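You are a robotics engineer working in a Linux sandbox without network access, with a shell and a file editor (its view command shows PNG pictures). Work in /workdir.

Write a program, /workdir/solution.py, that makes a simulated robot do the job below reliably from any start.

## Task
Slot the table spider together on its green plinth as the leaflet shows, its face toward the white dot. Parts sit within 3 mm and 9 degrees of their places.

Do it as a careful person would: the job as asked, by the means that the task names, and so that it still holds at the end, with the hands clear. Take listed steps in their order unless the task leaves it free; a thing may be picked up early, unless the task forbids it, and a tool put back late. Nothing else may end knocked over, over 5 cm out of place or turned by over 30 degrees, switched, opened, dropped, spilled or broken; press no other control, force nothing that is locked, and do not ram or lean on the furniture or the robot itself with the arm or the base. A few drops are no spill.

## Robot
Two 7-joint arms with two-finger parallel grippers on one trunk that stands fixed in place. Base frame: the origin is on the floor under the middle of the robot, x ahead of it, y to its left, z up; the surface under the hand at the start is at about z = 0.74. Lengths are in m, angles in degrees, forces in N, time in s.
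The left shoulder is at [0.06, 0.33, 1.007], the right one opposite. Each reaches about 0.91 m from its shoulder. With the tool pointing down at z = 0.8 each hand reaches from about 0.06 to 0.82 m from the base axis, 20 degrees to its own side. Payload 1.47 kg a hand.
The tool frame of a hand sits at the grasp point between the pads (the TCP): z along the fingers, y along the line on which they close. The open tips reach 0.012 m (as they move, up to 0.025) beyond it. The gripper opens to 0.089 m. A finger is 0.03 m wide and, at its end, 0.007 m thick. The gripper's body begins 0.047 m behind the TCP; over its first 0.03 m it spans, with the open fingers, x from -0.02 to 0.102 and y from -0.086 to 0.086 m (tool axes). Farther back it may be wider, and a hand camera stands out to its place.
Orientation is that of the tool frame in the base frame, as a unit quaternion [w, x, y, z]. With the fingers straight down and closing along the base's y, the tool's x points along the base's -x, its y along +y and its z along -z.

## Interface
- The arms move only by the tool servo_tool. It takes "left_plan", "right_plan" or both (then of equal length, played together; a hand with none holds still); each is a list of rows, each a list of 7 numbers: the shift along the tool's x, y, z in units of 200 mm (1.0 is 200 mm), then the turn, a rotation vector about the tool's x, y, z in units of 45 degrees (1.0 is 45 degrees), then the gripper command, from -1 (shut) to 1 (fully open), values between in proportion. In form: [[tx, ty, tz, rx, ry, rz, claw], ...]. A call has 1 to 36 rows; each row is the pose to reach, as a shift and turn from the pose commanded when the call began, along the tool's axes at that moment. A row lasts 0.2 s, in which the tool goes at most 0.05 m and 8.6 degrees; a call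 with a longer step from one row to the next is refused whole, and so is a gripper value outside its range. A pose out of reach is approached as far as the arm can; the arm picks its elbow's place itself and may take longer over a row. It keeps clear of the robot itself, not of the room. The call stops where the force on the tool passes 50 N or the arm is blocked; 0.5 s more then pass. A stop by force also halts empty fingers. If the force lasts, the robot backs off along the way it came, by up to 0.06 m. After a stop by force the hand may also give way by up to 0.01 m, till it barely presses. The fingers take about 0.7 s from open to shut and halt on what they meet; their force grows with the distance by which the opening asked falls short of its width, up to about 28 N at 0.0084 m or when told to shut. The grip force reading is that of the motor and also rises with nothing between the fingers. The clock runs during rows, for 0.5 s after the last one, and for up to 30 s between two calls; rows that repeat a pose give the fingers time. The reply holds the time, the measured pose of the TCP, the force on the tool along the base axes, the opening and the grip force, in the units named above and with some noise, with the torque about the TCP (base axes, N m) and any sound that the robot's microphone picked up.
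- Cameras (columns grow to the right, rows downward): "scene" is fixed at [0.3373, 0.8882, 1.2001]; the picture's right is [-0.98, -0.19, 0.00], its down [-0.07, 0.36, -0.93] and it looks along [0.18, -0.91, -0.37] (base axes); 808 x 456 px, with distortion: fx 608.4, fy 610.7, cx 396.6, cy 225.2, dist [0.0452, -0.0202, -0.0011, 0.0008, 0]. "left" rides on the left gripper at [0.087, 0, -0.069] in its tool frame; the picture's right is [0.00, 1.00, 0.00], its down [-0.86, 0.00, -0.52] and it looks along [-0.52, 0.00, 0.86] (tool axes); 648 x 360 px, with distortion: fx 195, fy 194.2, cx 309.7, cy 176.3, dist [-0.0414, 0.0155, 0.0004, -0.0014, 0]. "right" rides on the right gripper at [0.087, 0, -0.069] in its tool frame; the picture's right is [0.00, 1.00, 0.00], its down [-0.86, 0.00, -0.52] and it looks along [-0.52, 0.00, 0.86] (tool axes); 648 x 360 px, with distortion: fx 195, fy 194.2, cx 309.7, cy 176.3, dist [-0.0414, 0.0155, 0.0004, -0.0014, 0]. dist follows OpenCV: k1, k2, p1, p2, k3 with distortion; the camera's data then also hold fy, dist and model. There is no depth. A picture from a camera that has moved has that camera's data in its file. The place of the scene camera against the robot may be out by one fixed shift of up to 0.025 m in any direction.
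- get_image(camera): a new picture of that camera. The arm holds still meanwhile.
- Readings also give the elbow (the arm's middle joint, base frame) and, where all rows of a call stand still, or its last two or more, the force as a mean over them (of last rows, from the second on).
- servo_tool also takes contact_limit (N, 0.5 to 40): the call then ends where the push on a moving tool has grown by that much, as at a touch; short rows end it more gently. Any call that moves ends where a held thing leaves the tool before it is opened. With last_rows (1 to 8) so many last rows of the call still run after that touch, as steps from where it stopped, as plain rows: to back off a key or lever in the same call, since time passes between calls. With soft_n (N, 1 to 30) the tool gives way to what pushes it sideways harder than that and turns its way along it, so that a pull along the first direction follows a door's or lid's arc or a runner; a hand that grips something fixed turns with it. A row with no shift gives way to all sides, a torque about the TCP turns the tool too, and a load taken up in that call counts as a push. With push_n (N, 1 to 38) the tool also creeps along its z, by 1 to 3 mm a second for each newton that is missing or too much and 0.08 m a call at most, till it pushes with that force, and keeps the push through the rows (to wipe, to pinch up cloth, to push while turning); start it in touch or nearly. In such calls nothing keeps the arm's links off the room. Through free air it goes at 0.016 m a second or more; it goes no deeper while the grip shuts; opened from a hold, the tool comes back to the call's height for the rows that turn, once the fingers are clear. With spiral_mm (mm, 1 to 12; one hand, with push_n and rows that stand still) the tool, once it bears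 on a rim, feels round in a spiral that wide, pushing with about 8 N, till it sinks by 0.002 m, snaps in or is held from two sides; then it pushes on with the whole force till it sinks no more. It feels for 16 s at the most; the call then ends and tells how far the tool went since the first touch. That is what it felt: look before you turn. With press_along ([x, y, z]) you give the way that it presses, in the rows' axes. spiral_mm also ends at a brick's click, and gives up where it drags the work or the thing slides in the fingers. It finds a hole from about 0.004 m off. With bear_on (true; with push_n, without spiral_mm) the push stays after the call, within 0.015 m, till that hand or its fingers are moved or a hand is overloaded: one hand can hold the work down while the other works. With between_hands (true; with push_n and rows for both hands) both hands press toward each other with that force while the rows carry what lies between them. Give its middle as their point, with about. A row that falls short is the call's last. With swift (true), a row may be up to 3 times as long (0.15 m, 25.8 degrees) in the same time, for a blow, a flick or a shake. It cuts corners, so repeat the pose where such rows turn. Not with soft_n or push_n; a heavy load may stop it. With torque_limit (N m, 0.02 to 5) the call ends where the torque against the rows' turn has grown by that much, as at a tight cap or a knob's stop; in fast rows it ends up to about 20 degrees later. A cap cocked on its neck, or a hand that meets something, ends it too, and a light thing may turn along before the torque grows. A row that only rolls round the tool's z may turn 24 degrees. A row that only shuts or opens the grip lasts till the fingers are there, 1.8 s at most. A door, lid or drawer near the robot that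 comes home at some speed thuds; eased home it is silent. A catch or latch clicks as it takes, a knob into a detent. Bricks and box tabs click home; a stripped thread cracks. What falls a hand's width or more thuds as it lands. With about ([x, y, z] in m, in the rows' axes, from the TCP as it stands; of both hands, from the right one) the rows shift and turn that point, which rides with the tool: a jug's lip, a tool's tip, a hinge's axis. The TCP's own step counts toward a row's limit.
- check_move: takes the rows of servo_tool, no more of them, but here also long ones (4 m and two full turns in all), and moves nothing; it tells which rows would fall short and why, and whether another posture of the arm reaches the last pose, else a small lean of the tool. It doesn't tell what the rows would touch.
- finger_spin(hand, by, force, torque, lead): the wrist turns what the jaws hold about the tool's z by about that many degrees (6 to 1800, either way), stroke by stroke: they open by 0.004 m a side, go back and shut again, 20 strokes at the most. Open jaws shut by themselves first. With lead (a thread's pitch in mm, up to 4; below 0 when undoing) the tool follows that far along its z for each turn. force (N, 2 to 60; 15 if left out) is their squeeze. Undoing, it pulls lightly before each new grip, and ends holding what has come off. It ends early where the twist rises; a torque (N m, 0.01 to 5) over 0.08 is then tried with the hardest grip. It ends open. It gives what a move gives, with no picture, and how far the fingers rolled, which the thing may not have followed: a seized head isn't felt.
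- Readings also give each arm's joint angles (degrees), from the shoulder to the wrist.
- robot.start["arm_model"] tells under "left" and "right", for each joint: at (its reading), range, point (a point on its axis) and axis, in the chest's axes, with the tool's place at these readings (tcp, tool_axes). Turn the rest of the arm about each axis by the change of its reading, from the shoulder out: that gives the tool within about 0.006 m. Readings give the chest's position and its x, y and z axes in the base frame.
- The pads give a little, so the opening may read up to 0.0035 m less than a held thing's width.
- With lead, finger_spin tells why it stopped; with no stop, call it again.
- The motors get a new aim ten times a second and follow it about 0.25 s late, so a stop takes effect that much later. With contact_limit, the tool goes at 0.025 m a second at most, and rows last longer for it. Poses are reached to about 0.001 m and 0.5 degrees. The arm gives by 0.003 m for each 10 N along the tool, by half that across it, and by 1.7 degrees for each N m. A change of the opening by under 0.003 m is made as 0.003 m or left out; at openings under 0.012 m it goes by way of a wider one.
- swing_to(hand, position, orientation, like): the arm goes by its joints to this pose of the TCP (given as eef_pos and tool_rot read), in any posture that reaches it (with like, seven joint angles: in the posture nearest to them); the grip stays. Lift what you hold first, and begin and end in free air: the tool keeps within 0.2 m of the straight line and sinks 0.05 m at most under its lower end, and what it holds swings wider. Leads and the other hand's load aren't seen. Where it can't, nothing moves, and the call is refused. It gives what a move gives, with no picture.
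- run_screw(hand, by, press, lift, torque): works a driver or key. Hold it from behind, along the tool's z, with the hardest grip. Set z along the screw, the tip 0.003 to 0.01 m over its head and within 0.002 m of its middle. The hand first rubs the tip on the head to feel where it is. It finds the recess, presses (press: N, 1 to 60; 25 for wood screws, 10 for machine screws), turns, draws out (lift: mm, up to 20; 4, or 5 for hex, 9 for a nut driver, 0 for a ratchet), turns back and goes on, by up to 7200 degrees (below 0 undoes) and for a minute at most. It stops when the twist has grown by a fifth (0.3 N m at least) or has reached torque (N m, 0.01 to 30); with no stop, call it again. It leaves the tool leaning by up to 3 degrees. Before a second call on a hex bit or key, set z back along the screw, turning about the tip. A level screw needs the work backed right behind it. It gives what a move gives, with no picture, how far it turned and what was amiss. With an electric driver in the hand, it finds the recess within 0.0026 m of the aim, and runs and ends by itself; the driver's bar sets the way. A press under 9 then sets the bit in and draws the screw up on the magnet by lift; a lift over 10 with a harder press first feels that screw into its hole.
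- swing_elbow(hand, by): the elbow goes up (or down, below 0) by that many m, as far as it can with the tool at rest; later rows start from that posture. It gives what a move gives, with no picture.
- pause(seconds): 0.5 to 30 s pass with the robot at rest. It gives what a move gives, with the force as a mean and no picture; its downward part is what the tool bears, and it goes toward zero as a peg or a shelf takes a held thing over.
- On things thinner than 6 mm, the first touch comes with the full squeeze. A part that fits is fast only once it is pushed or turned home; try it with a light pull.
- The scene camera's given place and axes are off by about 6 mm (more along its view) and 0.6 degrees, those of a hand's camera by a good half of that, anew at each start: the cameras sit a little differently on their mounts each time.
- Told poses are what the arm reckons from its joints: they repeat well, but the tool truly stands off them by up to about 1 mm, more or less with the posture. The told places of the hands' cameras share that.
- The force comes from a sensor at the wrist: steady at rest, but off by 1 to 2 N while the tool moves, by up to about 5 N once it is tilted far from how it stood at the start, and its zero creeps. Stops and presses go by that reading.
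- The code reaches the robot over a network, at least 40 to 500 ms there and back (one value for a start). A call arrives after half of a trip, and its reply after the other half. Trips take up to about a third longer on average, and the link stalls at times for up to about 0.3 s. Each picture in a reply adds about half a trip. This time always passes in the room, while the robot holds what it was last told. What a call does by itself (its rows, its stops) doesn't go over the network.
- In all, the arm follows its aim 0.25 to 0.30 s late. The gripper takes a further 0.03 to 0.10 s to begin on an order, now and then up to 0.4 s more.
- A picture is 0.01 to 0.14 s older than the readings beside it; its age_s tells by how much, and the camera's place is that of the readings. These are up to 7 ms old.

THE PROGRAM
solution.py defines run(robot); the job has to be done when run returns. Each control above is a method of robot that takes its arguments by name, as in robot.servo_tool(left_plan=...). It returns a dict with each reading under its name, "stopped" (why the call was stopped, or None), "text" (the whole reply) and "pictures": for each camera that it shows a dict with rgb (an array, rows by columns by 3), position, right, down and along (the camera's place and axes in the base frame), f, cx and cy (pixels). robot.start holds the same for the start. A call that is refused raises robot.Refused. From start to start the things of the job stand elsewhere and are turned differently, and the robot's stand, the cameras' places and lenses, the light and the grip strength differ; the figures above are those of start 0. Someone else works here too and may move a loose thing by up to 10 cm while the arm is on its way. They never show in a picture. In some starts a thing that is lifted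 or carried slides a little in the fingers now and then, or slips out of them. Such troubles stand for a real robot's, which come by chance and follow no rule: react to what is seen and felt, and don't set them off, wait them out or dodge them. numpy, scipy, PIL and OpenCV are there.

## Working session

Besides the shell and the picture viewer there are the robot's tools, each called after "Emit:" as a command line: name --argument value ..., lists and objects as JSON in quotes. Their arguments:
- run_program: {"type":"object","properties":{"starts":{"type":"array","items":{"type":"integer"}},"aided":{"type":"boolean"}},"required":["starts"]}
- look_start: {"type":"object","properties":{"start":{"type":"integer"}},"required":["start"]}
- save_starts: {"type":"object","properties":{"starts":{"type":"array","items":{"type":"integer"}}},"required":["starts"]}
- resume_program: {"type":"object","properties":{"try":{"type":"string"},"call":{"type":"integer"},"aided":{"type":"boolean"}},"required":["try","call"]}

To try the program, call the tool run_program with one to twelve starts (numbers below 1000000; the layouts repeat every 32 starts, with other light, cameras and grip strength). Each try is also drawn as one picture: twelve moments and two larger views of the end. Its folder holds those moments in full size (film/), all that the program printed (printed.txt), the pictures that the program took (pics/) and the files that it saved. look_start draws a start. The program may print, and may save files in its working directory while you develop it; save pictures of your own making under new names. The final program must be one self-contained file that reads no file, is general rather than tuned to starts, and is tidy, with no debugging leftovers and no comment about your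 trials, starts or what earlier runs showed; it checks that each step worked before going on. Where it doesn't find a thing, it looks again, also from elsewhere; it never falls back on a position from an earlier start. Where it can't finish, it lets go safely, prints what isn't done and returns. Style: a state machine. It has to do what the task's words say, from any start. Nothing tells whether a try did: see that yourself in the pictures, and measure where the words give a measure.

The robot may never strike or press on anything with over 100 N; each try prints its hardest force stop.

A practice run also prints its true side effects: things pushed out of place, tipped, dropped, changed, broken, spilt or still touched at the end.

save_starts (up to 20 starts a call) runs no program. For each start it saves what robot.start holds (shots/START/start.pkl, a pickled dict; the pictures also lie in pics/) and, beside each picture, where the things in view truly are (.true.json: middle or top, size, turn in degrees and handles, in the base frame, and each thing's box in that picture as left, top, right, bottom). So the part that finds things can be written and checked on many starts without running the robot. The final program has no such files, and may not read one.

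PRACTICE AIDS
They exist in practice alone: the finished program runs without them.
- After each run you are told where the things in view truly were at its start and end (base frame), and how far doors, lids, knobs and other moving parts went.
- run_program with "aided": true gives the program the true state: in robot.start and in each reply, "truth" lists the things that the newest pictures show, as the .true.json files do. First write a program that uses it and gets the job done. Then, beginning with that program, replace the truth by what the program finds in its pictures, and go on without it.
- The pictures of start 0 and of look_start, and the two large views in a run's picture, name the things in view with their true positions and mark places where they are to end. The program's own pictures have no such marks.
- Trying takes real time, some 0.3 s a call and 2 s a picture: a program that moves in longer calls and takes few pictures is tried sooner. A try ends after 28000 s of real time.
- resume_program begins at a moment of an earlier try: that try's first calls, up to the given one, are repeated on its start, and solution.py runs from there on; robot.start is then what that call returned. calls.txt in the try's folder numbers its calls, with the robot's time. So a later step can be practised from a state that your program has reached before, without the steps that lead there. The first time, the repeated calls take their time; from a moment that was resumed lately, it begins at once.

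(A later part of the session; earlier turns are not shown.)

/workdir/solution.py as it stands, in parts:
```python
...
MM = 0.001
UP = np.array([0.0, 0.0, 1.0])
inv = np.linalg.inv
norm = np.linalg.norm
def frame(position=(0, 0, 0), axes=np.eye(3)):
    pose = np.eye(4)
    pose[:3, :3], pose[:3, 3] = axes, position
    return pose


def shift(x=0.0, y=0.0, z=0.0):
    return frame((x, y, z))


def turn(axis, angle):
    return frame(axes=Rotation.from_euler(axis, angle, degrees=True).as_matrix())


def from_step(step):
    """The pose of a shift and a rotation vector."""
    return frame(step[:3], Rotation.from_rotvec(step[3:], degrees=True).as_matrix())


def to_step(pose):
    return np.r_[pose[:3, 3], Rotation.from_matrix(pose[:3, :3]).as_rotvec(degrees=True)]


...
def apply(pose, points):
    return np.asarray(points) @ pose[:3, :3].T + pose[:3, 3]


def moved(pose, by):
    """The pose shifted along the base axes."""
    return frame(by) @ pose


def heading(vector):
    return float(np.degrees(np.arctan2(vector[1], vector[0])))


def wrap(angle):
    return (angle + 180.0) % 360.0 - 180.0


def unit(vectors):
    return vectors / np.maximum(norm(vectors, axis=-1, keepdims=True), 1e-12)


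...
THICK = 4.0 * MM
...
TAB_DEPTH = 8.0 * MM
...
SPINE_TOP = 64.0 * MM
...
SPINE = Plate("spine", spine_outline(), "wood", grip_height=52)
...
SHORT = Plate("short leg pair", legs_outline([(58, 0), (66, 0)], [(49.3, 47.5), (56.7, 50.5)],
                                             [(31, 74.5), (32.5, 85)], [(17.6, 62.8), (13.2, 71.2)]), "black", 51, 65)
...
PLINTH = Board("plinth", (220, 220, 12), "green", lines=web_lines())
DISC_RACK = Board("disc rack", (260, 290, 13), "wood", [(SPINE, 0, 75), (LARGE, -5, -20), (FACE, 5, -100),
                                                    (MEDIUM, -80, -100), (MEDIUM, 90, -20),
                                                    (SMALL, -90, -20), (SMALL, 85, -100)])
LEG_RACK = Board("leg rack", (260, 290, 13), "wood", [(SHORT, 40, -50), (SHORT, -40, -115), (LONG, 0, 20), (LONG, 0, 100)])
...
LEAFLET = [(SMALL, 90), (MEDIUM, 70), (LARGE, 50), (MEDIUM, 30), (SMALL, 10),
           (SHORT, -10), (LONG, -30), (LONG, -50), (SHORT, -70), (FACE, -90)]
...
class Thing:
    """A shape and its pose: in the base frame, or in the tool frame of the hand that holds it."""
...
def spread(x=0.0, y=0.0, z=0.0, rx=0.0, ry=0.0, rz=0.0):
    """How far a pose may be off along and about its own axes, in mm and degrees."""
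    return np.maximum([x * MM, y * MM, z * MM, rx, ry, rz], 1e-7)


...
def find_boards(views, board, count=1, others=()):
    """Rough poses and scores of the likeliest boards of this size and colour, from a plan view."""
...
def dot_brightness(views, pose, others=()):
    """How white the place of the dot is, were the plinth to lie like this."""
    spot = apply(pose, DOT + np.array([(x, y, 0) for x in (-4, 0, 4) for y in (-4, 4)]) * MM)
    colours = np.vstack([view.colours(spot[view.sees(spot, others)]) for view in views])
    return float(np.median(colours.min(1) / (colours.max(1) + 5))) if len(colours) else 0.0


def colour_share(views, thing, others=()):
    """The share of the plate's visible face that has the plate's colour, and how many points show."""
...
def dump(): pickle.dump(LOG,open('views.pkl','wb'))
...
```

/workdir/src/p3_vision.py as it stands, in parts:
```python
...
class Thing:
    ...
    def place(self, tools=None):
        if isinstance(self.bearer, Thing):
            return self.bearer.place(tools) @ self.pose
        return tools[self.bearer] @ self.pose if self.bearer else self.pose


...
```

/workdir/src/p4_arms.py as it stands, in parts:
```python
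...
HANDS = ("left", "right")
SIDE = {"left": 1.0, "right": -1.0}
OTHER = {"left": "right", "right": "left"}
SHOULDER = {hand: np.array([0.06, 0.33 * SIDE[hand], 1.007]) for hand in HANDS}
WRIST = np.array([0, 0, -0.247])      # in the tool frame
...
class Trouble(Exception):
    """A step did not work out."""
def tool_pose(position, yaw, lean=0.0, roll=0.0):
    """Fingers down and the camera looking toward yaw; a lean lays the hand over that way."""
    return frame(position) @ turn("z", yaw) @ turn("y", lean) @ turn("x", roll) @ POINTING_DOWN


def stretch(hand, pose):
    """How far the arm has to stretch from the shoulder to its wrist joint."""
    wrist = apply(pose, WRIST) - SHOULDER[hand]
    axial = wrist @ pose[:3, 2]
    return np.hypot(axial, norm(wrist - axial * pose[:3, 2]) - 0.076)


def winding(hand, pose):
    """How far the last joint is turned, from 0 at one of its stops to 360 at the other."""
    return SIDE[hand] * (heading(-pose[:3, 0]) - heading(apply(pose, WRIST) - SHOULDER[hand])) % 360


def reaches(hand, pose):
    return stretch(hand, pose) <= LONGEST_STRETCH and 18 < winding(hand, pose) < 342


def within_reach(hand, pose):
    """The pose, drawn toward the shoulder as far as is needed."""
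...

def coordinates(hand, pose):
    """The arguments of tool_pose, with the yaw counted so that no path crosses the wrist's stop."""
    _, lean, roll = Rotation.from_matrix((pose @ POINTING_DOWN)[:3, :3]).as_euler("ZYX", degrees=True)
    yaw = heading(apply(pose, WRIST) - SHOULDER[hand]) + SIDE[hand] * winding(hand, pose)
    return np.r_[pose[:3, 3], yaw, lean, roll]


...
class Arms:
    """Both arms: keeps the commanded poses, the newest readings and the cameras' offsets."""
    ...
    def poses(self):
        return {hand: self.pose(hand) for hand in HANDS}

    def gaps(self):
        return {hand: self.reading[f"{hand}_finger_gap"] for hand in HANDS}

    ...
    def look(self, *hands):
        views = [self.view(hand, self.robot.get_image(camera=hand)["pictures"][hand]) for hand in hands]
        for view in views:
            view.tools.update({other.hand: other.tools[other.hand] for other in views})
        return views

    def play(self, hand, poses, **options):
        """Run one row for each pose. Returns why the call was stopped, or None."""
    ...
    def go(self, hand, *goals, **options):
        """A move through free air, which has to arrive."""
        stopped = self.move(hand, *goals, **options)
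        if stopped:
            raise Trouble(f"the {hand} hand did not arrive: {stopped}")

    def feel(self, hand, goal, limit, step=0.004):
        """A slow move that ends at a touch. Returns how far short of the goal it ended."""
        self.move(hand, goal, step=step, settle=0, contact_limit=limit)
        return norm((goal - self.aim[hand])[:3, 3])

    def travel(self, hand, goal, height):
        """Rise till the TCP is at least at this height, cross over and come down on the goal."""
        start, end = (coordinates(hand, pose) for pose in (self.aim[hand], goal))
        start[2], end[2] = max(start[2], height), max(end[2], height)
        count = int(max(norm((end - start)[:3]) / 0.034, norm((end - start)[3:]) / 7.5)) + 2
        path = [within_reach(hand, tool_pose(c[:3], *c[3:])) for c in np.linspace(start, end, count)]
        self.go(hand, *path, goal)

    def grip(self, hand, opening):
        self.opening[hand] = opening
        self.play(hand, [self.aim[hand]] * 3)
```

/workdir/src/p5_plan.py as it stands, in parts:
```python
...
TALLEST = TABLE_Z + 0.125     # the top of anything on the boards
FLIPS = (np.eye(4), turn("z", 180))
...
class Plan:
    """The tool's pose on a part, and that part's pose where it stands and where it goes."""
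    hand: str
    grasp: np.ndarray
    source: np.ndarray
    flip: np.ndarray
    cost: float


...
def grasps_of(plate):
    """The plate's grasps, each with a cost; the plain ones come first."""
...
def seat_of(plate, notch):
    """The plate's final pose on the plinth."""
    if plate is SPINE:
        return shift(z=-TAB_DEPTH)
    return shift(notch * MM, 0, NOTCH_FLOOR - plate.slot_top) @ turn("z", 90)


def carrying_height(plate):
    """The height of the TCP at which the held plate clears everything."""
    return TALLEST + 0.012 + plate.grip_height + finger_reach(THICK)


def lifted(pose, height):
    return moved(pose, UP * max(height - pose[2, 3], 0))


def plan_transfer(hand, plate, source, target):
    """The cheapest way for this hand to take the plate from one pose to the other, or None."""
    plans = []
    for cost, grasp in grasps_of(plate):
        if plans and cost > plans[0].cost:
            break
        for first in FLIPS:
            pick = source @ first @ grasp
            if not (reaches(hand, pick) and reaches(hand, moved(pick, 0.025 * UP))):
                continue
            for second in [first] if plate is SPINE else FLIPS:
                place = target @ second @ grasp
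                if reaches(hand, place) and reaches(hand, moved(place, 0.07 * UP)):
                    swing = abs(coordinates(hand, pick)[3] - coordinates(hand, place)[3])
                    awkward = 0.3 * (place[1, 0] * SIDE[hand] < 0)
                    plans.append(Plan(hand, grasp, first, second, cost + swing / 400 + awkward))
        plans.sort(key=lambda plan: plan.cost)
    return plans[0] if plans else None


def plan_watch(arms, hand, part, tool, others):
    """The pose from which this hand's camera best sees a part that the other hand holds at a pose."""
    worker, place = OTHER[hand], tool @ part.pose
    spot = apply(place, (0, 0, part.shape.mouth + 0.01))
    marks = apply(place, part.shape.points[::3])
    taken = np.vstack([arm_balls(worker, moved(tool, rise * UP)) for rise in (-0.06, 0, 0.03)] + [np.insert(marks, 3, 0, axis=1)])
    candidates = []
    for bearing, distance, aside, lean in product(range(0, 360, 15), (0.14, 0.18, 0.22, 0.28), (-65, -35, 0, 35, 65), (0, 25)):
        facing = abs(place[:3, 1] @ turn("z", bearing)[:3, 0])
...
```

```bash
cd /workdir && python3 - <<'EOF'
p='src/p4_arms.py'; s=open(p).read()
s=s.replace('''def winding(hand, pose):
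    """How far the last joint is turned, from 0 at one of its stops to 360 at the other."""
    return SIDE[hand] * (heading(-pose[:3, 0]) - heading(apply(pose, WRIST) - SHOULDER[hand])) % 360
''','''def winding(hand, pose, near=180.0):
    """How far the last joint is turned, from 0 at one of its stops to 360 at the other."""
    return near + wrap(SIDE[hand] * (heading(-pose[:3, 0]) - heading(apply(pose, WRIST) - SHOULDER[hand])) - near)
''')
s=s.replace("18 < winding(hand, pose) < 342","18 < winding(hand, pose) < 335")
s=s.replace("def coordinates(hand, pose):","def coordinates(hand, pose, near=180.0):").replace("SIDE[hand] * winding(hand, pose)\n","SIDE[hand] * winding(hand, pose, near)\n")
s=s.replace("        start, end = (coordinates(hand, pose) for pose in (self.aim[hand], goal))\n","        start = coordinates(hand, self.aim[hand], self.reading[f\"{hand}_joint angles\"][6] + 180)\n        end = coordinates(hand, goal)\n")
open(p,'w').write(s)
p='src/p5_plan.py'; s=open(p).read()
s=s.replace('''    """The tool's pose on a part, and that part's pose where it stands and where it goes."""
    hand: str
    grasp: np.ndarray
    source: np.ndarray
    flip: np.ndarray
    cost: float
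''','''    """Which hand takes a part, the tool's pose on that part, and whether it goes in turned round."""
    hand: str
    grasp: np.ndarray
    flip: np.ndarray
    cost: float
''')
s=s.replace("Plan(hand, grasp, first, second, cost","Plan(hand, first @ grasp, second @ first, cost")
s=s.replace('''def plan_watch(''','''def board_gap(board, pose, other):
    """The room between a board at this pose and another one."""
    return (np.abs(apply(inv(other.pose) @ pose, board.shape.points)[:, :2]) - other.shape.half).max(1).min()


def plan_watch(''')
open(p,'w').write(s)
EOF
cat > src/p6_job.py <<'EOF'
# ---------------------------------------------------------------------------------------------
# The job: each state is a method that returns the next one
# ---------------------------------------------------------------------------------------------
STEPS = [(SPINE, 0)] + LEAFLET
BOARD_SPREAD = spread(4, 4, 1, 0.3, 0.3, 1.5)
WIDE_SEARCH = (10, 7, 5, 3, 2, 1.5)
EMPTY_HEIGHT = TALLEST + 0.045        # the height of the TCP at which an empty hand clears everything
REST = {hand: tool_pose((0.40, 0.37 * SIDE[hand], 1.0), 45 * SIDE[hand]) for hand in HANDS}
MOST_TROUBLES = 25


def pooled(result):
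    """The share of all the fitted outlines that has an edge."""
    return sum(share * count for share, count in result.values()) / max(sum(count for _, count in result.values()), 30)


class Job:
    def __init__(self, robot):
        self.arms = Arms(robot)
        self.plinth = Thing(PLINTH, np.eye(4))
        self.racks = [Thing(shape, np.eye(4)) for shape in (DISC_RACK, LEG_RACK)]
        self.boards = [self.plinth] + self.racks
        self.parts = [Thing(plate, pose, rack) for rack in self.racks for plate, pose in rack.shape.slots]
        self.lost = set(self.boards)
        self.dragged = {board: np.zeros(3) for board in self.boards}
        self.calibrated = set()
        self.seated = []
        self.part = self.plan = None
        self.troubles = 0

    def run(self):
        state = self.survey
        while state:
            try:
                state = state()
            except (Trouble, self.arms.robot.Refused) as trouble:
                print(f"{state.__name__}: {trouble}")
                self.troubles += 1
                state = self.recover if self.troubles <= MOST_TROUBLES and state != self.finish else None

    # ----- what is where ---------------------------------------------------------------------

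    def group(self, board):
        return [board] + [part for part in self.parts if part.bearer is board]

    def scene(self):
        return [thing for thing in self.boards + self.parts if thing not in self.lost and thing.bearer not in self.lost]

    def hand_for(self, thing):
        return "left" if thing.place()[1, 3] > self.plinth.pose[1, 3] else "right"

    def target(self):
        """The pose on the plinth that the part in hand goes to."""
        return seat_of(*STEPS[len(self.seated)]) @ self.plan.flip

    def find(self, board, views):
        """Search the views for a board whose place is unknown."""
        held = [part for part in self.parts if part.bearer in HANDS]
        group, guesses = self.group(board), []
        for pose, score in find_boards(views, board.shape, 1 if board is self.plinth else 3, held):
            for angle in range(0, 360, 90 if board is self.plinth else 180):
                board.pose = pose @ turn("z", angle)
                if board is self.plinth:
                    evidence = dot_brightness(views, board.pose, group[1:])
                else:
                    evidence = np.mean([colour_share(views, part, group)[0] for part in group[1:]] or [1])
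                if score > 0.35 and evidence > 0.3:
                    guesses.append((evidence * score, board.pose))
        for _, board.pose in sorted(guesses, key=lambda guess: -guess[0])[:2]:
            slacks = {view.slack: spread(3, 3, 8, 0.5, 0.5, 0.5) for view in views if view.hand not in self.calibrated}
            result = fit(views, group, {board: spread(6, 6, 0.5, 0.2, 0.2, 3), **slacks}, group + held, WIDE_SEARCH)
            if pooled(result) > 0.5:
                self.lost.discard(board)
                return

    def track(self, board, views):
        """Fit a board and what stands on it to new views; it is lost if it is no longer there."""
        before = board.pose
        result = fit(views, self.group(board), {board: BOARD_SPREAD}, self.scene())
        if pooled(result) < 0.6:
            board.pose = before
            self.lost.add(board)
            raise Trouble(f"the {board.shape.name} is not where it was")
        return result

    # ----- states ----------------------------------------------------------------------------

    def survey(self):
        """Find the plinth and the racks, if need be from several places."""
        arms = self.arms
        free = [hand for hand in HANDS if not any(part.bearer == hand for part in self.parts)]
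        for x, y, yaw in (None, None, None), (0.47, 0.17, 20), (0.55, 0.25, 280), (0.5, 0.3, 70):
            for hand in free if x else ():
                arms.travel(hand, tool_pose((x, y * SIDE[hand], 1.02), yaw * SIDE[hand]), EMPTY_HEIGHT)
            views = arms.look(*HANDS)
            for board in self.boards:
                if board in self.lost:
                    self.find(board, views)
            if not self.lost:
                return self.calibrate
        raise Trouble("cannot see the " + " and the ".join(board.shape.name for board in self.lost))

    def calibrate(self):
        """Learn how each camera sits on its hand, from several views of the same boards."""
        arms = self.arms
        for hand in HANDS:
            if hand in self.calibrated:
                continue
            arms.travel(OTHER[hand], REST[OTHER[hand]], EMPTY_HEIGHT)
            arms.opening[hand] = 0.0
            rack = max(self.racks, key=lambda rack: SIDE[hand] * rack.pose[1, 3])
            focus, views = (rack.pose[:3, 3] + self.plinth.pose[:3, 3]) / 2, []
            for yaw, lean, back, height in (30, 0, 0.12, 0.22), (100, 25, 0.1, 0.17), (190, 0, 0.02, 0.18), (270, 0, 0.03, 0.17):
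                pose = frame(focus) @ tool_pose((0, 0, height), yaw * SIDE[hand], lean)
                arms.travel(hand, within_reach(hand, moved(pose, back * unit(pose[:3, 0] * (1, 1, 0)))), EMPTY_HEIGHT)
                views += arms.look(hand)
            boards = [self.plinth, rack]
            free = {arms.mount[hand]: spread(3, 3, 7, 0.5, 0.5, 0.5), **{board: spread(8, 8, 0.5, 0.15, 0.15, 3) for board in boards},
                    **{view.slack: spread(0.3, 0.3, 0.3, 0.06, 0.06, 0.06) for view in views}}
            fit(views, boards, free, self.scene(), WIDE_SEARCH)
            for board in boards:
                if min(pooled(fit([view], [board], {board: spread()}, self.scene(), (1.5,))) for view in views) < 0.6:
                    arms.mount[hand].pose = np.eye(4)
                    self.lost.add(board)
                    raise Trouble(f"the views of the {board.shape.name} do not agree")
            self.calibrated.add(hand)
        return self.choose

    def choose(self):
        """Pick out the leaflet's next part and a way to carry it; bring things within reach first."""
        if self.part and self.part.bearer in HANDS:
            return self.carry
        if len(self.seated) == len(STEPS):
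            return self.finish
        plate, notch = STEPS[len(self.seated)]
        target = self.plinth.pose @ seat_of(plate, notch)
        self.part = min((part for part in self.parts if part.shape is plate and part.bearer in self.racks),
                        key=lambda part: -part.place()[0, 3] if plate is SHORT else part.place()[0, 3])
        hand = self.hand_for(self.part)
        if self.seated:
            pull = self.plinth_pull()
            if norm(pull) > 0:
                return self.drag(self.plinth, pull)
        for pull in np.outer(np.arange(0, 0.12, 0.005), (-1, 0, 0)):
            self.plan = plan_transfer(hand, plate, moved(self.part.place(), pull), target)
            if self.plan:
                return self.drag(self.part.bearer, pull - (0.006, 0, 0)) if norm(pull) else self.pick
        raise Trouble(f"no way to carry the {plate.name} to its place")

    def plinth_pull(self):
        """The shift of the plinth that brings the remaining notches within easy reach."""
        jobs = [(self.hand_for(next(part for part in self.parts if part.shape is plate and part not in self.seated)),
                 plate, seat_of(plate, notch)) for plate, notch in STEPS[len(self.seated):]]
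        nearest = min(rack.pose[0, 3] - self.dragged[rack][0] for rack in self.racks) - 0.06

        def cost(pull):
            pose = moved(self.plinth.pose, pull)
            reserve = moved(pose, (0.006 * (norm(pull) > 0), 0, 0))
            plans = [plan_transfer(hand, plate, reserve @ seat, reserve @ seat) for hand, plate, seat in jobs]
            total = max(plan.cost if plan else 1000 for plan in plans)
            if norm(pull):
                squeeze = max(0.008 - min(board_gap(self.plinth, pose, rack) for rack in self.racks), 0)
                total += (1 if len(self.seated) == 1 else 100) + 20 * norm(pull) + 200 * max(nearest - pose[0, 3], 0) + 2000 * squeeze
            return total

        pulls = [np.array([-back, side, 0]) for back in np.arange(0, max(self.plinth.pose[0, 3] - nearest + 0.06, 0.01), 0.015)
                 for side in (0, -0.02, 0.02)]
        return pulls[0] if cost(pulls[0]) < 2 else min(pulls, key=cost)

    def take_hold(self, hand, part, grasp):
        """Close the fingers on a standing part. Returns that part's pose in the tool frame."""
        arms, board = self.arms, part.bearer
        arms.travel(OTHER[hand], REST[OTHER[hand]], EMPTY_HEIGHT)
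        arms.opening[hand] = 0.04
        arms.travel(hand, within_reach(hand, moved(lifted(part.place() @ grasp, EMPTY_HEIGHT), (-0.03, 0, 0))), EMPTY_HEIGHT)
        self.track(board, arms.look(hand))
        arms.go(hand, moved(part.place() @ grasp, 0.028 * UP), step=0.02)
        views = arms.look(hand)
        if self.track(board, views)[part][0] < 0.4:
            raise Trouble(f"the {part.shape.name} is not in its slot")
        goal = arms.aim[hand] @ inv(views[0].tools[hand]) @ part.place() @ grasp
        if arms.feel(hand, goal, 6) > 2 * MM:
            raise Trouble(f"something is in the way of the fingers at the {part.shape.name}")
        views = arms.look(hand)
        self.track(board, views)
        arms.grip(hand, 0.0)
        if not self.holds(hand):
            raise Trouble(f"the fingers did not get the {part.shape.name}")
        seen = to_step(grasp @ inv(views[0].tools[hand]) @ part.place())
        return inv(grasp) @ from_step(seen * (1, 0, 1, 0, 1, 0))

    def holds(self, hand):
        return abs(self.arms.gaps()[hand] - THICK) < 1.6 * MM

    def drag(self, board, pull):
        """Slide a board over the table by a part that stands in it."""
        arms, ways = self.arms, []
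        for hand, part, flip in product(HANDS, self.group(board)[1:], FLIPS):
            for cost, grasp in grasps_of(part.shape):
                tool = part.place() @ flip @ grasp
                if all(reaches(hand, moved(tool, by)) for by in (0 * UP, 0.03 * UP, pull)):
                    ways.append((cost + 30 * norm(tool[:2, 3] - board.pose[:2, 3]) + stretch(hand, tool), hand, part, flip @ grasp))
        if not ways:
            raise Trouble(f"cannot reach the {board.shape.name}")
        _, hand, part, grasp = min(ways, key=lambda way: way[0])
        self.take_hold(hand, part, grasp)
        start = arms.aim[hand]
        arms.feel(hand, moved(start, pull), 14, step=0.005)
        done = (arms.aim[hand] - start)[:3, 3] * (1, 1, 0)
        board.pose = moved(board.pose, done)
        self.dragged[board] += done
        arms.grip(hand, 0.03)
        arms.go(hand, moved(arms.aim[hand], 0.03 * UP), step=0.015)
        self.track(board, arms.look(hand))
        return self.choose

    def pick(self):
        """Take the part and draw it out of its slot."""
        arms, hand, part = self.arms, self.plan.hand, self.part
        part.pose, part.bearer = self.take_hold(hand, part, self.plan.grasp), hand
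        if arms.feel(hand, moved(arms.aim[hand], 0.022 * UP), 15) > 4 * MM:
            raise Trouble(f"the {part.shape.name} sticks in its rack")
        return self.carry

    def hover_height(self, close):
        """How far over its seat the part is held: just over the slot, or clear of the seated parts."""
        plate = self.part.shape
        if plate is SPINE:
            return TAB_DEPTH + (0.004 if close else 0.025)
        tops = [SPINE_TOP] + [other.pose[2, 3] + min(other.shape.height, 0.077) for other in self.seated[-2:] if not close]
        return max(tops) + (0.005 if close else 0.012) - plate.mouth - self.target()[2, 3]

    def over_seat(self, height):
        return self.plinth.pose @ shift(z=height) @ self.target() @ inv(self.part.pose)

    def check_grip(self):
        if not self.holds(self.plan.hand):
            raise Trouble(f"the {self.part.shape.name} has slipped out of the fingers")

    def carry(self):
        """Bring the part over its place, and the other hand to where it can watch."""
        arms, hand, part = self.arms, self.plan.hand, self.part
        height = carrying_height(part.shape)
        arms.travel(hand, within_reach(hand, lifted(self.over_seat(0), height)), height)
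        self.check_grip()
        self.track(self.plinth, arms.look(hand))
        arms.go(hand, self.over_seat(self.hover_height(False)), step=0.02)
        others = [thing for thing in self.scene() if thing is not part]
        pose = plan_watch(arms, OTHER[hand], part, arms.aim[hand], others)
        if pose is None:
            raise Trouble("there is no place to watch from")
        arms.opening[OTHER[hand]] = 0.0
        arms.travel(OTHER[hand], pose, EMPTY_HEIGHT)
        return self.align

    def measure(self):
        """Fit the held part and the plinth in both cameras. Returns the tool's pose as its camera tells it."""
        hand, part = self.plan.hand, self.part
        own, other = views = self.arms.look(hand, OTHER[hand])
        self.check_grip()
        self.track(self.plinth, [own])
        group = self.group(self.plinth)
        fit([other], group, {other.slack: spread(2, 2, 2, 0.5, 0.5, 0.5)}, self.scene())
        free = {self.plinth: BOARD_SPREAD, other.slack: spread(1, 1, 1, 0.3, 0.3, 0.3), part: spread(3, 0.3, 3, 0.3, 5, 0.3)}
        result = fit(views, group + [part], free, self.scene(), (4, 3, 2, 1.5))
        if result[part][0] < 0.5:
            raise Trouble(f"cannot make out the {part.shape.name} in the fingers")
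        return own.tools[hand]

    def align(self):
        """Come down to just over the slot, correcting by what both cameras see."""
        arms, hand = self.arms, self.plan.hand
        for _ in range(5):
            tool = self.measure()
            goal = self.over_seat(self.hover_height(True))
            mouth = self.part.pose @ shift(z=self.part.shape.mouth)
            miss = to_step(inv(goal @ mouth) @ tool @ mouth)
            if norm(miss[:2]) < 0.7 * MM and abs(miss[2]) < 2.5 * MM and norm(miss[3:]) < 1.5:
                break
            step = arms.aim[hand] @ inv(tool) @ goal
            arms.go(hand, lifted(step, arms.aim[hand][2, 3]), step, step=0.012)
        self.drop_left = self.hover_height(True) + miss[2]
        return self.seat_spine if self.part.shape is SPINE else self.seat

    def seat_spine(self):
        """Feel for the plinth's slots with the tabs and press them home."""
        arms, hand = self.arms, self.plan.hand
        start = arms.aim[hand]
        arms.play(hand, [start] * 3, push_n=12, spiral_mm=3, press_along=(start[:3, :3].T @ -UP).tolist())
        if start[2, 3] - arms.pose(hand)[2, 3] < self.drop_left - 3 * MM:
            arms.go(hand, start)
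            raise Trouble("the spine's tabs did not find the slots")
        return self.release

    def seat(self):
        """Lower the part into its notch."""
        arms, hand = self.arms, self.plan.hand
        start = arms.aim[hand]
        short = arms.feel(hand, moved(start, -(self.drop_left + 2 * MM) * UP), 6, step=0.003) - 2 * MM
        if short > 2.5 * MM:
            arms.go(hand, start, step=0.008)
            raise Trouble(f"the {self.part.shape.name} stopped {short / MM:.0f} mm over its seat")
        return self.release

    def release(self):
        """Open just enough to clear the part but not its neighbour, and draw the hand up."""
        arms, hand, part = self.arms, self.plan.hand, self.part
        self.check_grip()
        arms.grip(hand, 0.02 if part.shape is SPINE else 0.008)
        part.pose, part.bearer = self.target(), self.plinth
        aside = moved(arms.aim[hand], -0.8 * MM * self.plinth.pose[:3, 0])
        arms.go(hand, aside, moved(aside, 0.02 * UP), moved(aside, 0.065 * UP), step=0.01)
        return self.verify

    def verify(self):
        """See that the part sits in its place."""
        arms, hand, part = self.arms, self.plan.hand, self.part
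        own, other = views = arms.look(hand, OTHER[hand])
        self.track(self.plinth, [own])
        group = self.group(self.plinth)
        fit([other], group, {other.slack: spread(2, 2, 2, 0.5, 0.5, 0.5)}, self.scene())
        seat = part.pose
        result = fit(views, group, {self.plinth: BOARD_SPREAD, other.slack: spread(1, 1, 1, 0.3, 0.3, 0.3),
                                    part: spread(1, 1, 4, 2, 3, 2)}, self.scene())
        miss, part.pose = to_step(inv(seat) @ part.pose), seat
        if result[part][0] < 0.5 or norm(miss[:3]) > 2.5 * MM or norm(miss[3:]) > 6:
            raise Trouble(f"the {part.shape.name} does not sit right")
        self.seated.append(part)
        arms.travel(OTHER[hand], REST[OTHER[hand]], EMPTY_HEIGHT)
        return self.choose

    def recover(self):
        """Get the hands clear, then look for whatever has moved."""
        arms = self.arms
        holding = self.part and self.part.bearer in HANDS
        if holding and not self.holds(self.part.bearer):
            return self.finish
        if self.part and self.part.bearer is self.plinth and self.part not in self.seated:
            self.seated.append(self.part)
        for hand in HANDS:
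            if not (holding and hand == self.part.bearer):
                arms.grip(hand, 0.02)
                arms.travel(hand, REST[hand], EMPTY_HEIGHT)
        return self.survey if self.lost else self.calibrate

    def finish(self):
        for hand in HANDS:
            self.arms.travel(hand, REST[hand], EMPTY_HEIGHT)
        left = [plate.name for plate, _ in STEPS[len(self.seated):]]
        print("Not done: " + ", ".join(left) if left else "The spider is together.")


def run(robot):
    Job(robot).run()
EOF
cat > dev/dbg.py <<'EOF'


# ======================= development wrapper =======================
import pickle,time,traceback,sys
np.set_printoptions(precision=2,suppress=True,linewidth=200)
LOG=[]
def ps(T):
    e=Rotation.from_matrix(T[:3,:3]).as_euler('xyz',degrees=True); return f"[{T[0,3]*1000:.1f} {T[1,3]*1000:.1f} {T[2,3]*1000:.1f} | {e[0]:.1f} {e[1]:.1f} {e[2]:.1f}]"
class Spy:
    def __init__(s,r): s.r=r; s.start=r.start; s.Refused=r.Refused; s.last=r.start; s.truth=r.start.get('truth'); s.n=0; s.known={}
    def __getattr__(s,k):
        f=getattr(s.r,k)
        def g(**a):
            o=f(**a); s.n+=1
            if 'left_eef_pos' in o: s.last=o
            if o.get('stopped') or 'sound' in o.get('text','') or 'heard' in o.get('text',''):
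                h='left' if 'left_plan' in a else 'right'
                print('      #',s.n,k,h,np.array(o[h+'_eef_pos'])*1000,o[h+'_force'],o[h+'_finger_gap'],(o.get('stopped') or '')[:110],[l for l in o['text'].split('\n') if 'sound' in l or 'heard' in l or 'since' in l])
            if k=='get_image': s.truth=o.get('truth'); s.pic=o['pictures'][a['camera']]
            return o
        return g
    def tr(s,*names):
        return [(t['name'],t['centre'],t['yaw'],t['tilt']) for t in s.truth or [] if any(n in t['name'] for n in names) and 'centre' in t]
_fit=fit
def fit(views,things,free,scene=(),reaches=(6,4,3,2,1.5)):
    before={t:t.pose for t in free}
    r=_fit(views,things,free,scene,reaches)
    who=sys._getframe(1).f_code.co_name
    ch=' '.join(f"{t.shape.name if t.shape else 'cam'}{ps(inv(before[t])@t.pose)}" for t in free)
    low=' '.join(f"{t.shape.name[:5]}:{a:.2f}/{n}" for t,(a,n) in r.items() if a<0.7 or t in free)
    if len(free)>1 or who!='calibrate': print(f"      fit#{SPY.n} {who} {'+'.join(v.hand[0] for v in views)} {pooled(r):.2f} {low} {ch}")
    return r
_view=Arms.view
def view(self,hand,picture):
    v=_view(self,hand,picture)
    J=JOB
    idx={t:i for i,t in enumerate(J.boards+J.parts)}
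    LOG.append(dict(n=SPY.n,hand=hand,picture={k:x for k,x in picture.items()},mount=self.mount[hand].pose,tools=self.poses(),gaps=self.gaps(),truth=SPY.truth,
        things=[(t.shape.name,t.pose,idx.get(t.bearer,t.bearer)) for t in J.boards+J.parts]))
    return v
Arms.view=view
def _wrap(name):
    f=getattr(Job,name)
    def g(self,*a):
        t0=time.process_time()
        print(f"{name} n={SPY.n} t={SPY.last['clock']}",self.part.shape.name if self.part and name!='choose' else '',[x.shape.name if isinstance(x,Thing) else x for x in a] or '',
              f"{self.plan.hand} cost {self.plan.cost:.1f}" if name=='pick' else '')
        return f(self,*a)
    g.__name__=name; setattr(Job,name,g)
for _n in STATES if 'STATES' in globals() else 'survey calibrate choose drag pick carry align seat_spine seat release verify recover finish'.split(): _wrap(_n)
def run(robot):
    global SPY,JOB
    SPY=Spy(robot); JOB=Job(SPY)
    try: JOB.run()
    except Exception: traceback.print_exc(file=sys.stdout)
    finally:
        for l in LOG: l['picture']['rgb']=None
        pickle.dump(LOG,open('views.pkl','wb'))
        print('TROUBLES',JOB.troubles,'seated',len(JOB.seated),'cpu',round(time.process_time()),'mounts',[ps(m.pose) for m in JOB.arms.mount.values()])
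EOF
cat > build.sh <<'EOF'
#!/bin/sh
cd /workdir; if [ "$1" = final ]; then cat src/p*.py > solution.py; else cat src/p*.py dev/dbg.py > solution.py; fi; python3 -c "import ast;ast.parse(open('solution.py').read())"; wc -l solution.py
EOF
chmod +x build.sh; ./build.sh
```

```text
1175 solution.py
```

Emit:
run_program --starts '[2]' --aided true

```text
start 2: the program ran to its end; ended at 658 s after 386 calls; force stops 0; side effects: none; picture: runs/012_start2/film.png
truly, at the start (base frame, m): web plinth middle [0.577, 0.023, 0.747], turned -95.0 degrees; spider spine middle [0.638, -0.257, 0.78], turned -92.0 degrees; spider face middle [0.463, -0.256, 0.771], turned -92.0 degrees; short leg pair middle [0.426, 0.327, 0.786], turned -87.0 degrees; long leg pair middle [0.563, 0.295, 0.799], turned -87.0 degrees; long leg pair middle [0.643, 0.3, 0.799], turned -87.0 degrees; short leg pair middle [0.495, 0.251, 0.786], turned -87.0 degrees; small body disc middle [0.461, -0.336, 0.765], turned -92.0 degrees; medium body disc middle [0.466, -0.171, 0.773], turned -92.0 degrees; large body disc middle [0.543, -0.249, 0.78], turned -92.0 degrees; medium body disc middle [0.54, -0.344, 0.773], turned -92.0 degrees; small body disc middle [0.546, -0.164, 0.765], turned -92.0 degrees; disc rack middle [0.563, -0.255, 0.746], turned -92.0 degrees; leg rack middle [0.543, 0.294, 0.746], turned -87.0 degrees
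truly, at the end (base frame, m): web plinth middle [0.577, 0.023, 0.747], turned -95.0 degrees; spider spine middle [0.638, -0.257, 0.78], turned -92.0 degrees; spider face middle [0.463, -0.256, 0.771], turned -92.0 degrees; short leg pair middle [0.426, 0.327, 0.786], turned -87.0 degrees; long leg pair middle [0.563, 0.295, 0.799], turned -87.0 degrees; long leg pair middle [0.643, 0.3, 0.799], turned -87.0 degrees; short leg pair middle [0.495, 0.251, 0.786], turned -87.0 degrees; small body disc middle [0.461, -0.336, 0.765], turned -92.0 degrees; medium body disc middle [0.466, -0.171, 0.773], turned -92.0 degrees; large body disc middle [0.543, -0.249, 0.78], turned -92.0 degrees; medium body disc middle [0.54, -0.344, 0.773], turned -92.0 degrees; small body disc middle [0.546, -0.164, 0.765], turned -92.0 degrees; leg rack middle [0.543, 0.294, 0.746], turned -87.0 degrees; disc rack middle [0.563, -0.255, 0.746], turned -92.0 degrees; purple baby t-shirt middle [0.843, 0.321, 0.776], its own corners (two of the hem, then the upper outer ends) [[0.807, 0.376, 0.746], [0.822, 0.337, 0.746], [0.793, 0.242, 0.749], [0.936, 0.357, 0.745]], the middle of its top edge [0.888, 0.241, 0.753], 25% lying open; garment tub middle [0.855, 0.328, 0.782], turned 180.0 degrees
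0.7 -0.0 | -0.0 0.0 -0.9] cam[0.1 -0.0 -1.2 | -0.0 -0.2 -0.1] cam[0.0 0.0 0.0 | 0.0 0.0 0.0]
calibrate n=362 t=617.3   
      fit#371 calibrate l+l+l+l 0.99 plint:1.00/1143 leg r:0.97/408 cam[3.1 0.4 -2.1 | 0.0 -0.1 -0.1] plinth[-0.4 -0.1 -0.0 | 0.0 -0.0 -0.1] leg rack[-1.7 -1.6 0.2 | 0.0 0.0 0.1] cam[0.0 -0.1 -0.0 | 0.0 0.0 -0.0] cam[-0.1 0.1 0.0 | -0.0 -0.0 -0.0] cam[0.1 -0.1 0.0 | 0.0 0.0 0.0] cam[-0.0 0.1 -0.0 | -0.0 -0.0 -0.0]
      fit#371 <genexpr> l 0.99 plint:0.99/358 plinth[0.0 -0.0 -0.0 | -0.0 0.0 -0.0]
      fit#371 <genexpr> l 1.00 plint:1.00/310 plinth[-0.0 -0.0 0.0 | 0.0 -0.0 -0.0]
      fit#371 <genexpr> l 1.00 plint:1.00/311 plinth[0.0 0.0 0.0 | -0.0 -0.0 0.0]
      fit#371 <genexpr> l 1.00 plint:1.00/168 plinth[-0.0 0.0 0.0 | 0.0 0.0 0.0]
      fit#371 <genexpr> l 0.89 leg r:0.89/84 leg rack[-0.0 0.0 0.0 | 0.0 0.0 -0.0]
      fit#371 <genexpr> l 0.03 leg r:1.00/1 leg rack[0.0 0.0 0.0 | 0.0 0.0 0.0]
      fit#371 <genexpr> l 0.98 leg r:0.98/200 leg rack[0.0 -0.0 0.0 | -0.0 0.0 -0.0]
      fit#371 <genexpr> l 1.00 leg r:1.00/123 leg rack[0.0 0.0 -0.0 | 0.0 0.0 0.0]
calibrate: the views of the leg rack do not agree
recover n=371 t=632.2   
survey n=375 t=643.5   
      fit#377 find l+r 0.95 leg r:0.95/182 leg rack[0.1 0.8 -0.0 | -0.0 0.0 -0.9] cam[0.1 -0.0 -1.2 | -0.0 -0.2 -0.1] cam[0.0 0.0 0.0 | 0.0 0.0 0.0]
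calibrate n=377 t=643.5   
      fit#386 calibrate l+l+l+l 0.99 plint:1.00/1144 leg r:0.97/412 cam[3.1 0.3 -2.1 | -0.0 -0.1 -0.0] plinth[0.1 0.0 0.0 | 0.0 -0.0 -0.0] leg rack[-1.6 -1.4 0.1 | 0.0 0.0 0.0] cam[0.1 -0.0 -0.1 | 0.0 0.0 -0.0] cam[-0.1 0.1 0.1 | -0.0 -0.0 -0.0] cam[0.1 -0.0 -0.1 | 0.0 0.0 0.0] cam[-0.1 -0.0 0.0 | 0.0 -0.0 -0.0]
      fit#386 <genexpr> l 0.99 plint:0.99/358 plinth[0.0 -0.0 -0.0 | -0.0 0.0 -0.0]
      fit#386 <genexpr> l 1.00 plint:1.00/310 plinth[-0.0 -0.0 0.0 | 0.0 -0.0 -0.0]
      fit#386 <genexpr> l 0.99 plint:0.99/311 plinth[0.0 0.0 -0.0 | -0.0 -0.0 0.0]
      fit#386 <genexpr> l 1.00 plint:1.00/165 plinth[-0.0 0.0 0.0 | 0.0 0.0 0.0]
      fit#386 <genexpr> l 0.89 leg r:0.89/84 leg rack[-0.0 -0.0 0.0 | 0.0 0.0 -0.0]
      fit#386 <genexpr> l 0.17 leg r:1.00/5 leg rack[0.0 0.0 -0.0 | 0.0 0.0 0.0]
      fit#386 <genexpr> l 0.98 leg r:0.98/201 leg rack[0.0 -0.0 -0.0 | -0.0 0.0 -0.0]
      fit#386 <genexpr> l 1.00 leg r:1.00/123 leg rack[0.0 0.0 0.0 | 0.0 0.0 0.0]
calibrate: the views of the leg rack do not agree
TROUBLES 26 seated 0 cpu 36 mounts ['[0.0 0.0 0.0 | 0.0 0.0 0.0]', '[0.0 0.0 0.0 | 0.0 0.0 0.0]']
```

```bash
cd /workdir && python3 - <<'EOF'
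p='src/p6_job.py'; s=open(p).read()
s=s.replace('''            for board in boards:
                if min(pooled(fit([view], [board], {board: spread()}, self.scene(), (1.5,))) for view in views) < 0.6:
''','''            for view, board in product(views, boards):
                share, count = fit([view], [board], {board: spread()}, self.scene(), (1.5,))[board]
                if count > 60 and share < 0.6:
''')
s=s.replace("(100, 25, 0.1, 0.17)","(100, 20, 0.03, 0.19)")
open(p,'w').write(s)
p='dev/dbg.py'; s=open(p).read()
s=s.replace("LOG=[]\n","LOG=[]\n_print=print; _LF=open('log.txt','w')\ndef print(*a,**k):\n    k.pop('file',None); _print(*a,file=_LF,**k); _LF.flush()\n")
s=s.replace("traceback.print_exc(file=sys.stdout)","print(traceback.format_exc()); _print(traceback.format_exc()[-600:])")
s=s.replace("        print('TROUBLES'","        _print('TROUBLES',JOB.troubles,'seated',len(JOB.seated))\n        print('TROUBLES'")
s=s.replace("for t in free)\n    low","for t in free if t.shape or len(free)<5 or t in JOB.arms.mount.values())\n    low")
open(p,'w').write(s)
p='src/p6_job.py'; s=open(p).read()
s=s.replace("MOST_TROUBLES = 25","MOST_TROUBLES = 6")
open(p,'w').write(s)
EOF
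./build.sh
```

```text
1180 solution.py
```

Emit:
run_program --starts '[2]' --aided true

```text
start 2: the program ran to its end; ended at 459 s after 286 calls; force stops 0; side effects: tsp legs is still touched; picture: runs/013_start2/film.png
truly, at the start (base frame, m): web plinth middle [0.577, 0.023, 0.747], turned -95.0 degrees; spider spine middle [0.638, -0.257, 0.78], turned -92.0 degrees; spider face middle [0.463, -0.256, 0.771], turned -92.0 degrees; short leg pair middle [0.426, 0.327, 0.786], turned -87.0 degrees; long leg pair middle [0.563, 0.295, 0.799], turned -87.0 degrees; long leg pair middle [0.643, 0.3, 0.799], turned -87.0 degrees; short leg pair middle [0.495, 0.251, 0.786], turned -87.0 degrees; small body disc middle [0.461, -0.336, 0.765], turned -92.0 degrees; medium body disc middle [0.466, -0.171, 0.773], turned -92.0 degrees; large body disc middle [0.543, -0.249, 0.78], turned -92.0 degrees; medium body disc middle [0.54, -0.344, 0.773], turned -92.0 degrees; small body disc middle [0.546, -0.164, 0.765], turned -92.0 degrees; disc rack middle [0.563, -0.255, 0.746], turned -92.0 degrees; leg rack middle [0.543, 0.294, 0.746], turned -87.0 degrees
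truly, at the end (base frame, m): web plinth middle [0.578, 0.024, 0.747], turned -95.0 degrees; spider spine middle [0.579, 0.024, 0.78], turned -5.0 degrees; spider face middle [0.463, -0.256, 0.771], turned -92.0 degrees; short leg pair middle [0.509, 0.031, 0.843], turned -95.0 degrees; long leg pair middle [0.549, 0.027, 0.809], turned -95.0 degrees; long leg pair middle [0.529, 0.029, 0.809], turned -95.0 degrees; short leg pair middle [0.569, 0.025, 0.796], turned -95.0 degrees; small body disc middle [0.668, 0.017, 0.811], turned -95.0 degrees; medium body disc middle [0.648, 0.018, 0.817], turned -95.0 degrees; large body disc middle [0.628, 0.02, 0.822], turned -95.0 degrees; medium body disc middle [0.608, 0.022, 0.817], turned -95.0 degrees; small body disc middle [0.589, 0.024, 0.811], turned -95.0 degrees; leg rack middle [0.543, 0.294, 0.746], turned -87.0 degrees; disc rack middle [0.563, -0.255, 0.746], turned -92.0 degrees; spider leaflet middle [0.881, -0.112, 0.873], turned -104.0 degrees
TROUBLES 7 seated 9
```

```bash
cd /workdir && grep -v 'fit#' runs/013_start2/log.txt | cut -c1-200 | awk 'NR<16 || NR>62'; grep -n 'measure\|verify l\|verify r' runs/013_start2/log.txt | grep 'r+l\|l+r' | cut -c1-230 | sed 's/ plinth\[[^]]*\]//; s/cam\[[^]]*\]//' | head -48
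```

```text
survey n=0 t=0.0   
calibrate n=2 t=0.0   
choose n=20 t=38.1   
pick n=20 t=38.1 spine  right cost 0.2
carry n=29 t=49.3 spine  
align n=33 t=61.1 spine  
seat_spine n=38 t=63.0 spine  
release n=39 t=81.3 spine  
release: the right hand did not arrive: it fell short
recover n=41 t=85.6 spine  
calibrate n=45 t=98.5 spine  
choose n=45 t=98.5   
pick n=45 t=98.5 small disc  right cost 1.3
carry n=54 t=109.9 small disc  
align n=58 t=118.7 small disc  
verify n=219 t=354.9 long leg pair  
choose n=222 t=358.7   
pick n=222 t=358.7 long leg pair  left cost 0.0
carry n=231 t=370.3 long leg pair  
align n=235 t=378.7 long leg pair  
seat n=243 t=383.4 long leg pair  
release n=244 t=387.1 long leg pair  
verify n=246 t=391.3 long leg pair  
choose n=249 t=395.2   
pick n=249 t=395.2 short leg pair  left cost 0.0
carry n=258 t=406.8 short leg pair  
carry: the right hand did not arrive: it fell short
recover n=262 t=415.4 short leg pair  
calibrate n=264 t=419.6 short leg pair  
choose n=264 t=419.6   
carry n=264 t=419.6 short leg pair  
carry: the right hand did not arrive: it fell short
recover n=268 t=426.1 short leg pair  
calibrate n=270 t=430.4 short leg pair  
choose n=270 t=430.4   
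carry n=270 t=430.4 short leg pair  
carry: the right hand did not arrive: it fell short
recover n=274 t=436.8 short leg pair  
calibrate n=276 t=441.2 short leg pair  
choose n=276 t=441.2   
carry n=276 t=441.2 short leg pair  
carry: the right hand did not arrive: it fell short
recover n=280 t=447.7 short leg pair  
calibrate n=282 t=452.0 short leg pair  
choose n=282 t=452.0   
carry n=282 t=452.0 short leg pair  
carry: the right hand did not arrive: it fell short
TROUBLES 7 seated 9 cpu 29 mounts ['[2.2 0.7 -2.2 | 0.0 0.1 -0.3]', '[-0.8 3.0 10.4 | -0.2 0.1 0.2]']
18:      fit#35 measure r+l 0.88 plint:1.00/556 spine:0.81/853  spine[0.1 -0.1 -0.1 | 0.3 0.1 -0.2]
21:      fit#38 measure r+l 0.90 plint:1.00/468 spine:0.85/850  spine[0.1 -0.0 0.2 | -0.1 -0.2 -0.0]
37:      fit#60 measure r+l 0.95 plint:1.00/574 small:0.84/130  small disc[-0.0 0.3 0.3 | -0.3 0.2 0.2]
40:      fit#63 measure r+l 0.95 plint:1.00/553 small:0.90/128  small disc[0.1 0.1 -0.0 | -0.3 0.6 0.3]
46:      fit#68 verify r+l 0.96 plint:1.00/593 small:0.96/149  small disc[-0.1 0.2 0.1 | 0.2 0.2 0.1]
57:      fit#84 measure r+l 0.97 plint:1.00/555 mediu:0.91/195  medium disc[0.5 -0.2 0.8 | 0.4 -0.4 0.1]
60:      fit#87 measure r+l 0.96 plint:0.99/541 mediu:0.92/196  medium disc[-0.3 0.0 -0.2 | 0.2 0.6 0.1]
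66:      fit#92 verify r+l 0.96 plint:1.00/554 mediu:0.90/208  medium disc[-0.2 -0.1 0.3 | -0.2 0.2 -0.1]
77:      fit#108 measure r+l 0.94 plint:0.99/568 large:0.84/222  large disc[0.5 -0.2 -0.4 | 0.5 0.1 0.2]
80:      fit#111 measure r+l 0.93 plint:1.00/548 large:0.75/248  large disc[-3.5 0.0 -0.2 | 0.1 5.1 0.1]
83:      fit#114 measure r+l 0.93 plint:0.99/550 large:0.77/244  large disc[3.4 -0.0 0.2 | -0.0 -5.2 -0.0]
86:      fit#117 measure r+l 0.94 plint:1.00/548 large:0.78/248  large disc[-0.2 0.0 -0.2 | -0.0 -0.0 0.0]
92:      fit#122 verify r+l 0.92 plint:1.00/555 large:0.85/268  large disc[-0.0 0.4 -0.6 | 0.3 0.2 -0.6]
103:      fit#138 measure r+l 0.92 plint:0.99/529 mediu:0.90/191  medium disc[0.4 -0.2 -0.1 | 0.4 -0.5 0.0]
106:      fit#141 measure r+l 0.93 plint:0.99/489 mediu:0.92/185  medium disc[-0.3 -0.0 -0.0 | 0.2 0.4 0.1]
112:      fit#146 verify r+l 0.90 plint:0.99/514 mediu:0.69/188 mediu:0.74/212  medium disc[0.0 -1.5 2.6 | -1.7 -1.0 0.3]
126:      fit#165 measure r+l 0.92 plint:0.99/510 small:0.82/130  small disc[-0.2 -0.2 -0.1 | 0.4 0.3 0.0]
129:      fit#168 measure r+l 0.90 plint:0.99/453 large:0.70/185 mediu:0.65/133 small:0.67/72 small:0.89/125  small disc[-0.1 0.0 0.2 | 0.3 0.6 0.2]
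135:      fit#173 verify r+l 0.91 plint:0.99/499 small:0.92/146  small disc[0.2 0.5 -0.3 | 0.3 -0.1 -0.5]
146:      fit#189 measure l+r 0.89 plint:1.00/469 short:0.85/480  short leg pair[-0.4 0.2 -0.9 | 0.1 0.1 0.3]
149:      fit#192 measure l+r 0.89 plint:1.00/428 mediu:0.63/185 short:0.91/466  short leg pair[-0.5 0.2 0.3 | 0.2 0.7 0.1]
155:      fit#197 verify l+r 0.89 plint:1.00/452 short:0.88/593  short leg pair[-0.2 0.5 -0.0 | 0.2 0.4 0.3]
166:      fit#213 measure l+r 0.86 plint:0.99/442 mediu:0.63/183 long :0.75/606  long leg pair[0.3 0.0 -0.3 | -0.0 0.3 0.3]
169:      fit#216 measure l+r 0.84 plint:0.98/418 large:0.62/154 mediu:0.64/85 mediu:0.60/179 long :0.77/632  long leg pair[-0.1 0.1 -0.2 | 0.0 -0.2 0.0]
175:      fit#221 verify l+r 0.87 plint:0.99/449 mediu:0.67/210 long :0.82/918  long leg pair[0.2 0.1 0.8 | 0.0 -0.2 -0.2]
186:      fit#237 measure l+r 0.81 plint:0.99/436 mediu:0.53/156 long :0.68/660 long :0.74/620  long leg pair[-0.4 -0.1 -0.5 | -0.1 0.2 0.3]
189:      fit#240 measure l+r 0.80 plint:0.99/430 mediu:0.63/70 mediu:0.51/158 small:0.47/32 long :0.66/470 long :0.73/633  long leg pair[-0.1 -0.0 0.7 | -0.
192:      fit#243 measure l+r 0.79 plint:0.96/430 large:0.62/159 mediu:0.62/71 mediu:0.49/158 small:0.69/32 long :0.63/424 long :0.73/636  long leg pair[0.1 0.0
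198:      fit#248 verify l+r 0.83 plint:0.98/449 large:0.68/187 mediu:0.60/195 long :0.75/914  long leg pair[0.1 0.1 0.5 | 0.2 0.1 -0.2]
```

```bash
cd /workdir && grep -n '  # ' runs/013_start2/log.txt | cut -c1-260 | head -20; sed -n 22,30p runs/013_start2/log.txt | cut -c1-250; python3 - <<'EOF'
import pickle,numpy as np
np.set_printoptions(precision=3,suppress=True)
from scipy.spatial.transform import Rotation
L=pickle.load(open('runs/013_start2/views.pkl','rb'))
for l in L:
    if l['n'] in (35,60,84,108,138,165,189,213,237,261):
        print(l['n'],[(h,T[:3,3],np.round(Rotation.from_matrix(T[:3,:3]@np.diag([-1,1,-1])).as_euler('ZYX',degrees=True))) for h,T in l['tools'].items()])
EOF
```

```text
seat_spine n=38 t=63.0 spine  
release n=39 t=81.3 spine  
release: the right hand did not arrive: it fell short
recover n=41 t=85.6 spine  
calibrate n=45 t=98.5 spine  
choose n=45 t=98.5   
pick n=45 t=98.5 small disc  right cost 1.3
      fit#48 track r 0.94 disc :0.99/154 small:0.00/0 disc rack[2.2 1.0 -0.1 | 0.1 0.0 -0.1]
      fit#50 track r 0.87 disc :0.91/95 mediu:0.00/0 small:0.00/0 disc rack[-0.2 -0.0 -0.1 | -0.1 -0.0 -0.0]
35 [('left', array([0.499, 0.167, 0.915]), array([-155.,   -0.,   -0.])), ('right', array([0.577, 0.024, 0.853]), array([175.,   0.,   0.]))]
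60 [('left', array([0.55 , 0.13 , 0.915]), array([50., -0.,  0.])), ('right', array([0.668, 0.014, 0.878]), array([-95.,   8.,  -0.]))]
84 [('left', array([0.563, 0.16 , 0.915]), array([35.,  0., -0.])), ('right', array([0.648, 0.02 , 0.909]), array([85., -0.,  0.]))]
108 [('left', array([0.542, 0.161, 0.925]), array([35.,  0.,  0.])), ('right', array([0.628, 0.022, 0.937]), array([85.,  0., -0.]))]
138 [('left', array([0.523, 0.163, 0.937]), array([35.,  0.,  0.])), ('right', array([0.608, 0.023, 0.935]), array([85.,  0.,  0.]))]
165 [('left', array([0.503, 0.165, 0.937]), array([35., -0.,  0.])), ('right', array([0.587, 0.025, 0.922]), array([85.,  0.,  0.]))]
189 [('left', array([0.567, 0.025, 0.906]), array([-95.,   0.,  -0.])), ('right', array([ 0.483, -0.115,  0.925]), array([-35.,   0.,  -0.]))]
213 [('left', array([0.547, 0.027, 0.892]), array([-95.,   1.,  -0.])), ('right', array([ 0.463, -0.113,  0.915]), array([-35.,   0.,  -0.]))]
237 [('left', array([0.528, 0.029, 0.89 ]), array([-95.,  -0.,  -0.])), ('right', array([ 0.444, -0.111,  0.915]), array([-35.,   0.,  -0.]))]
```

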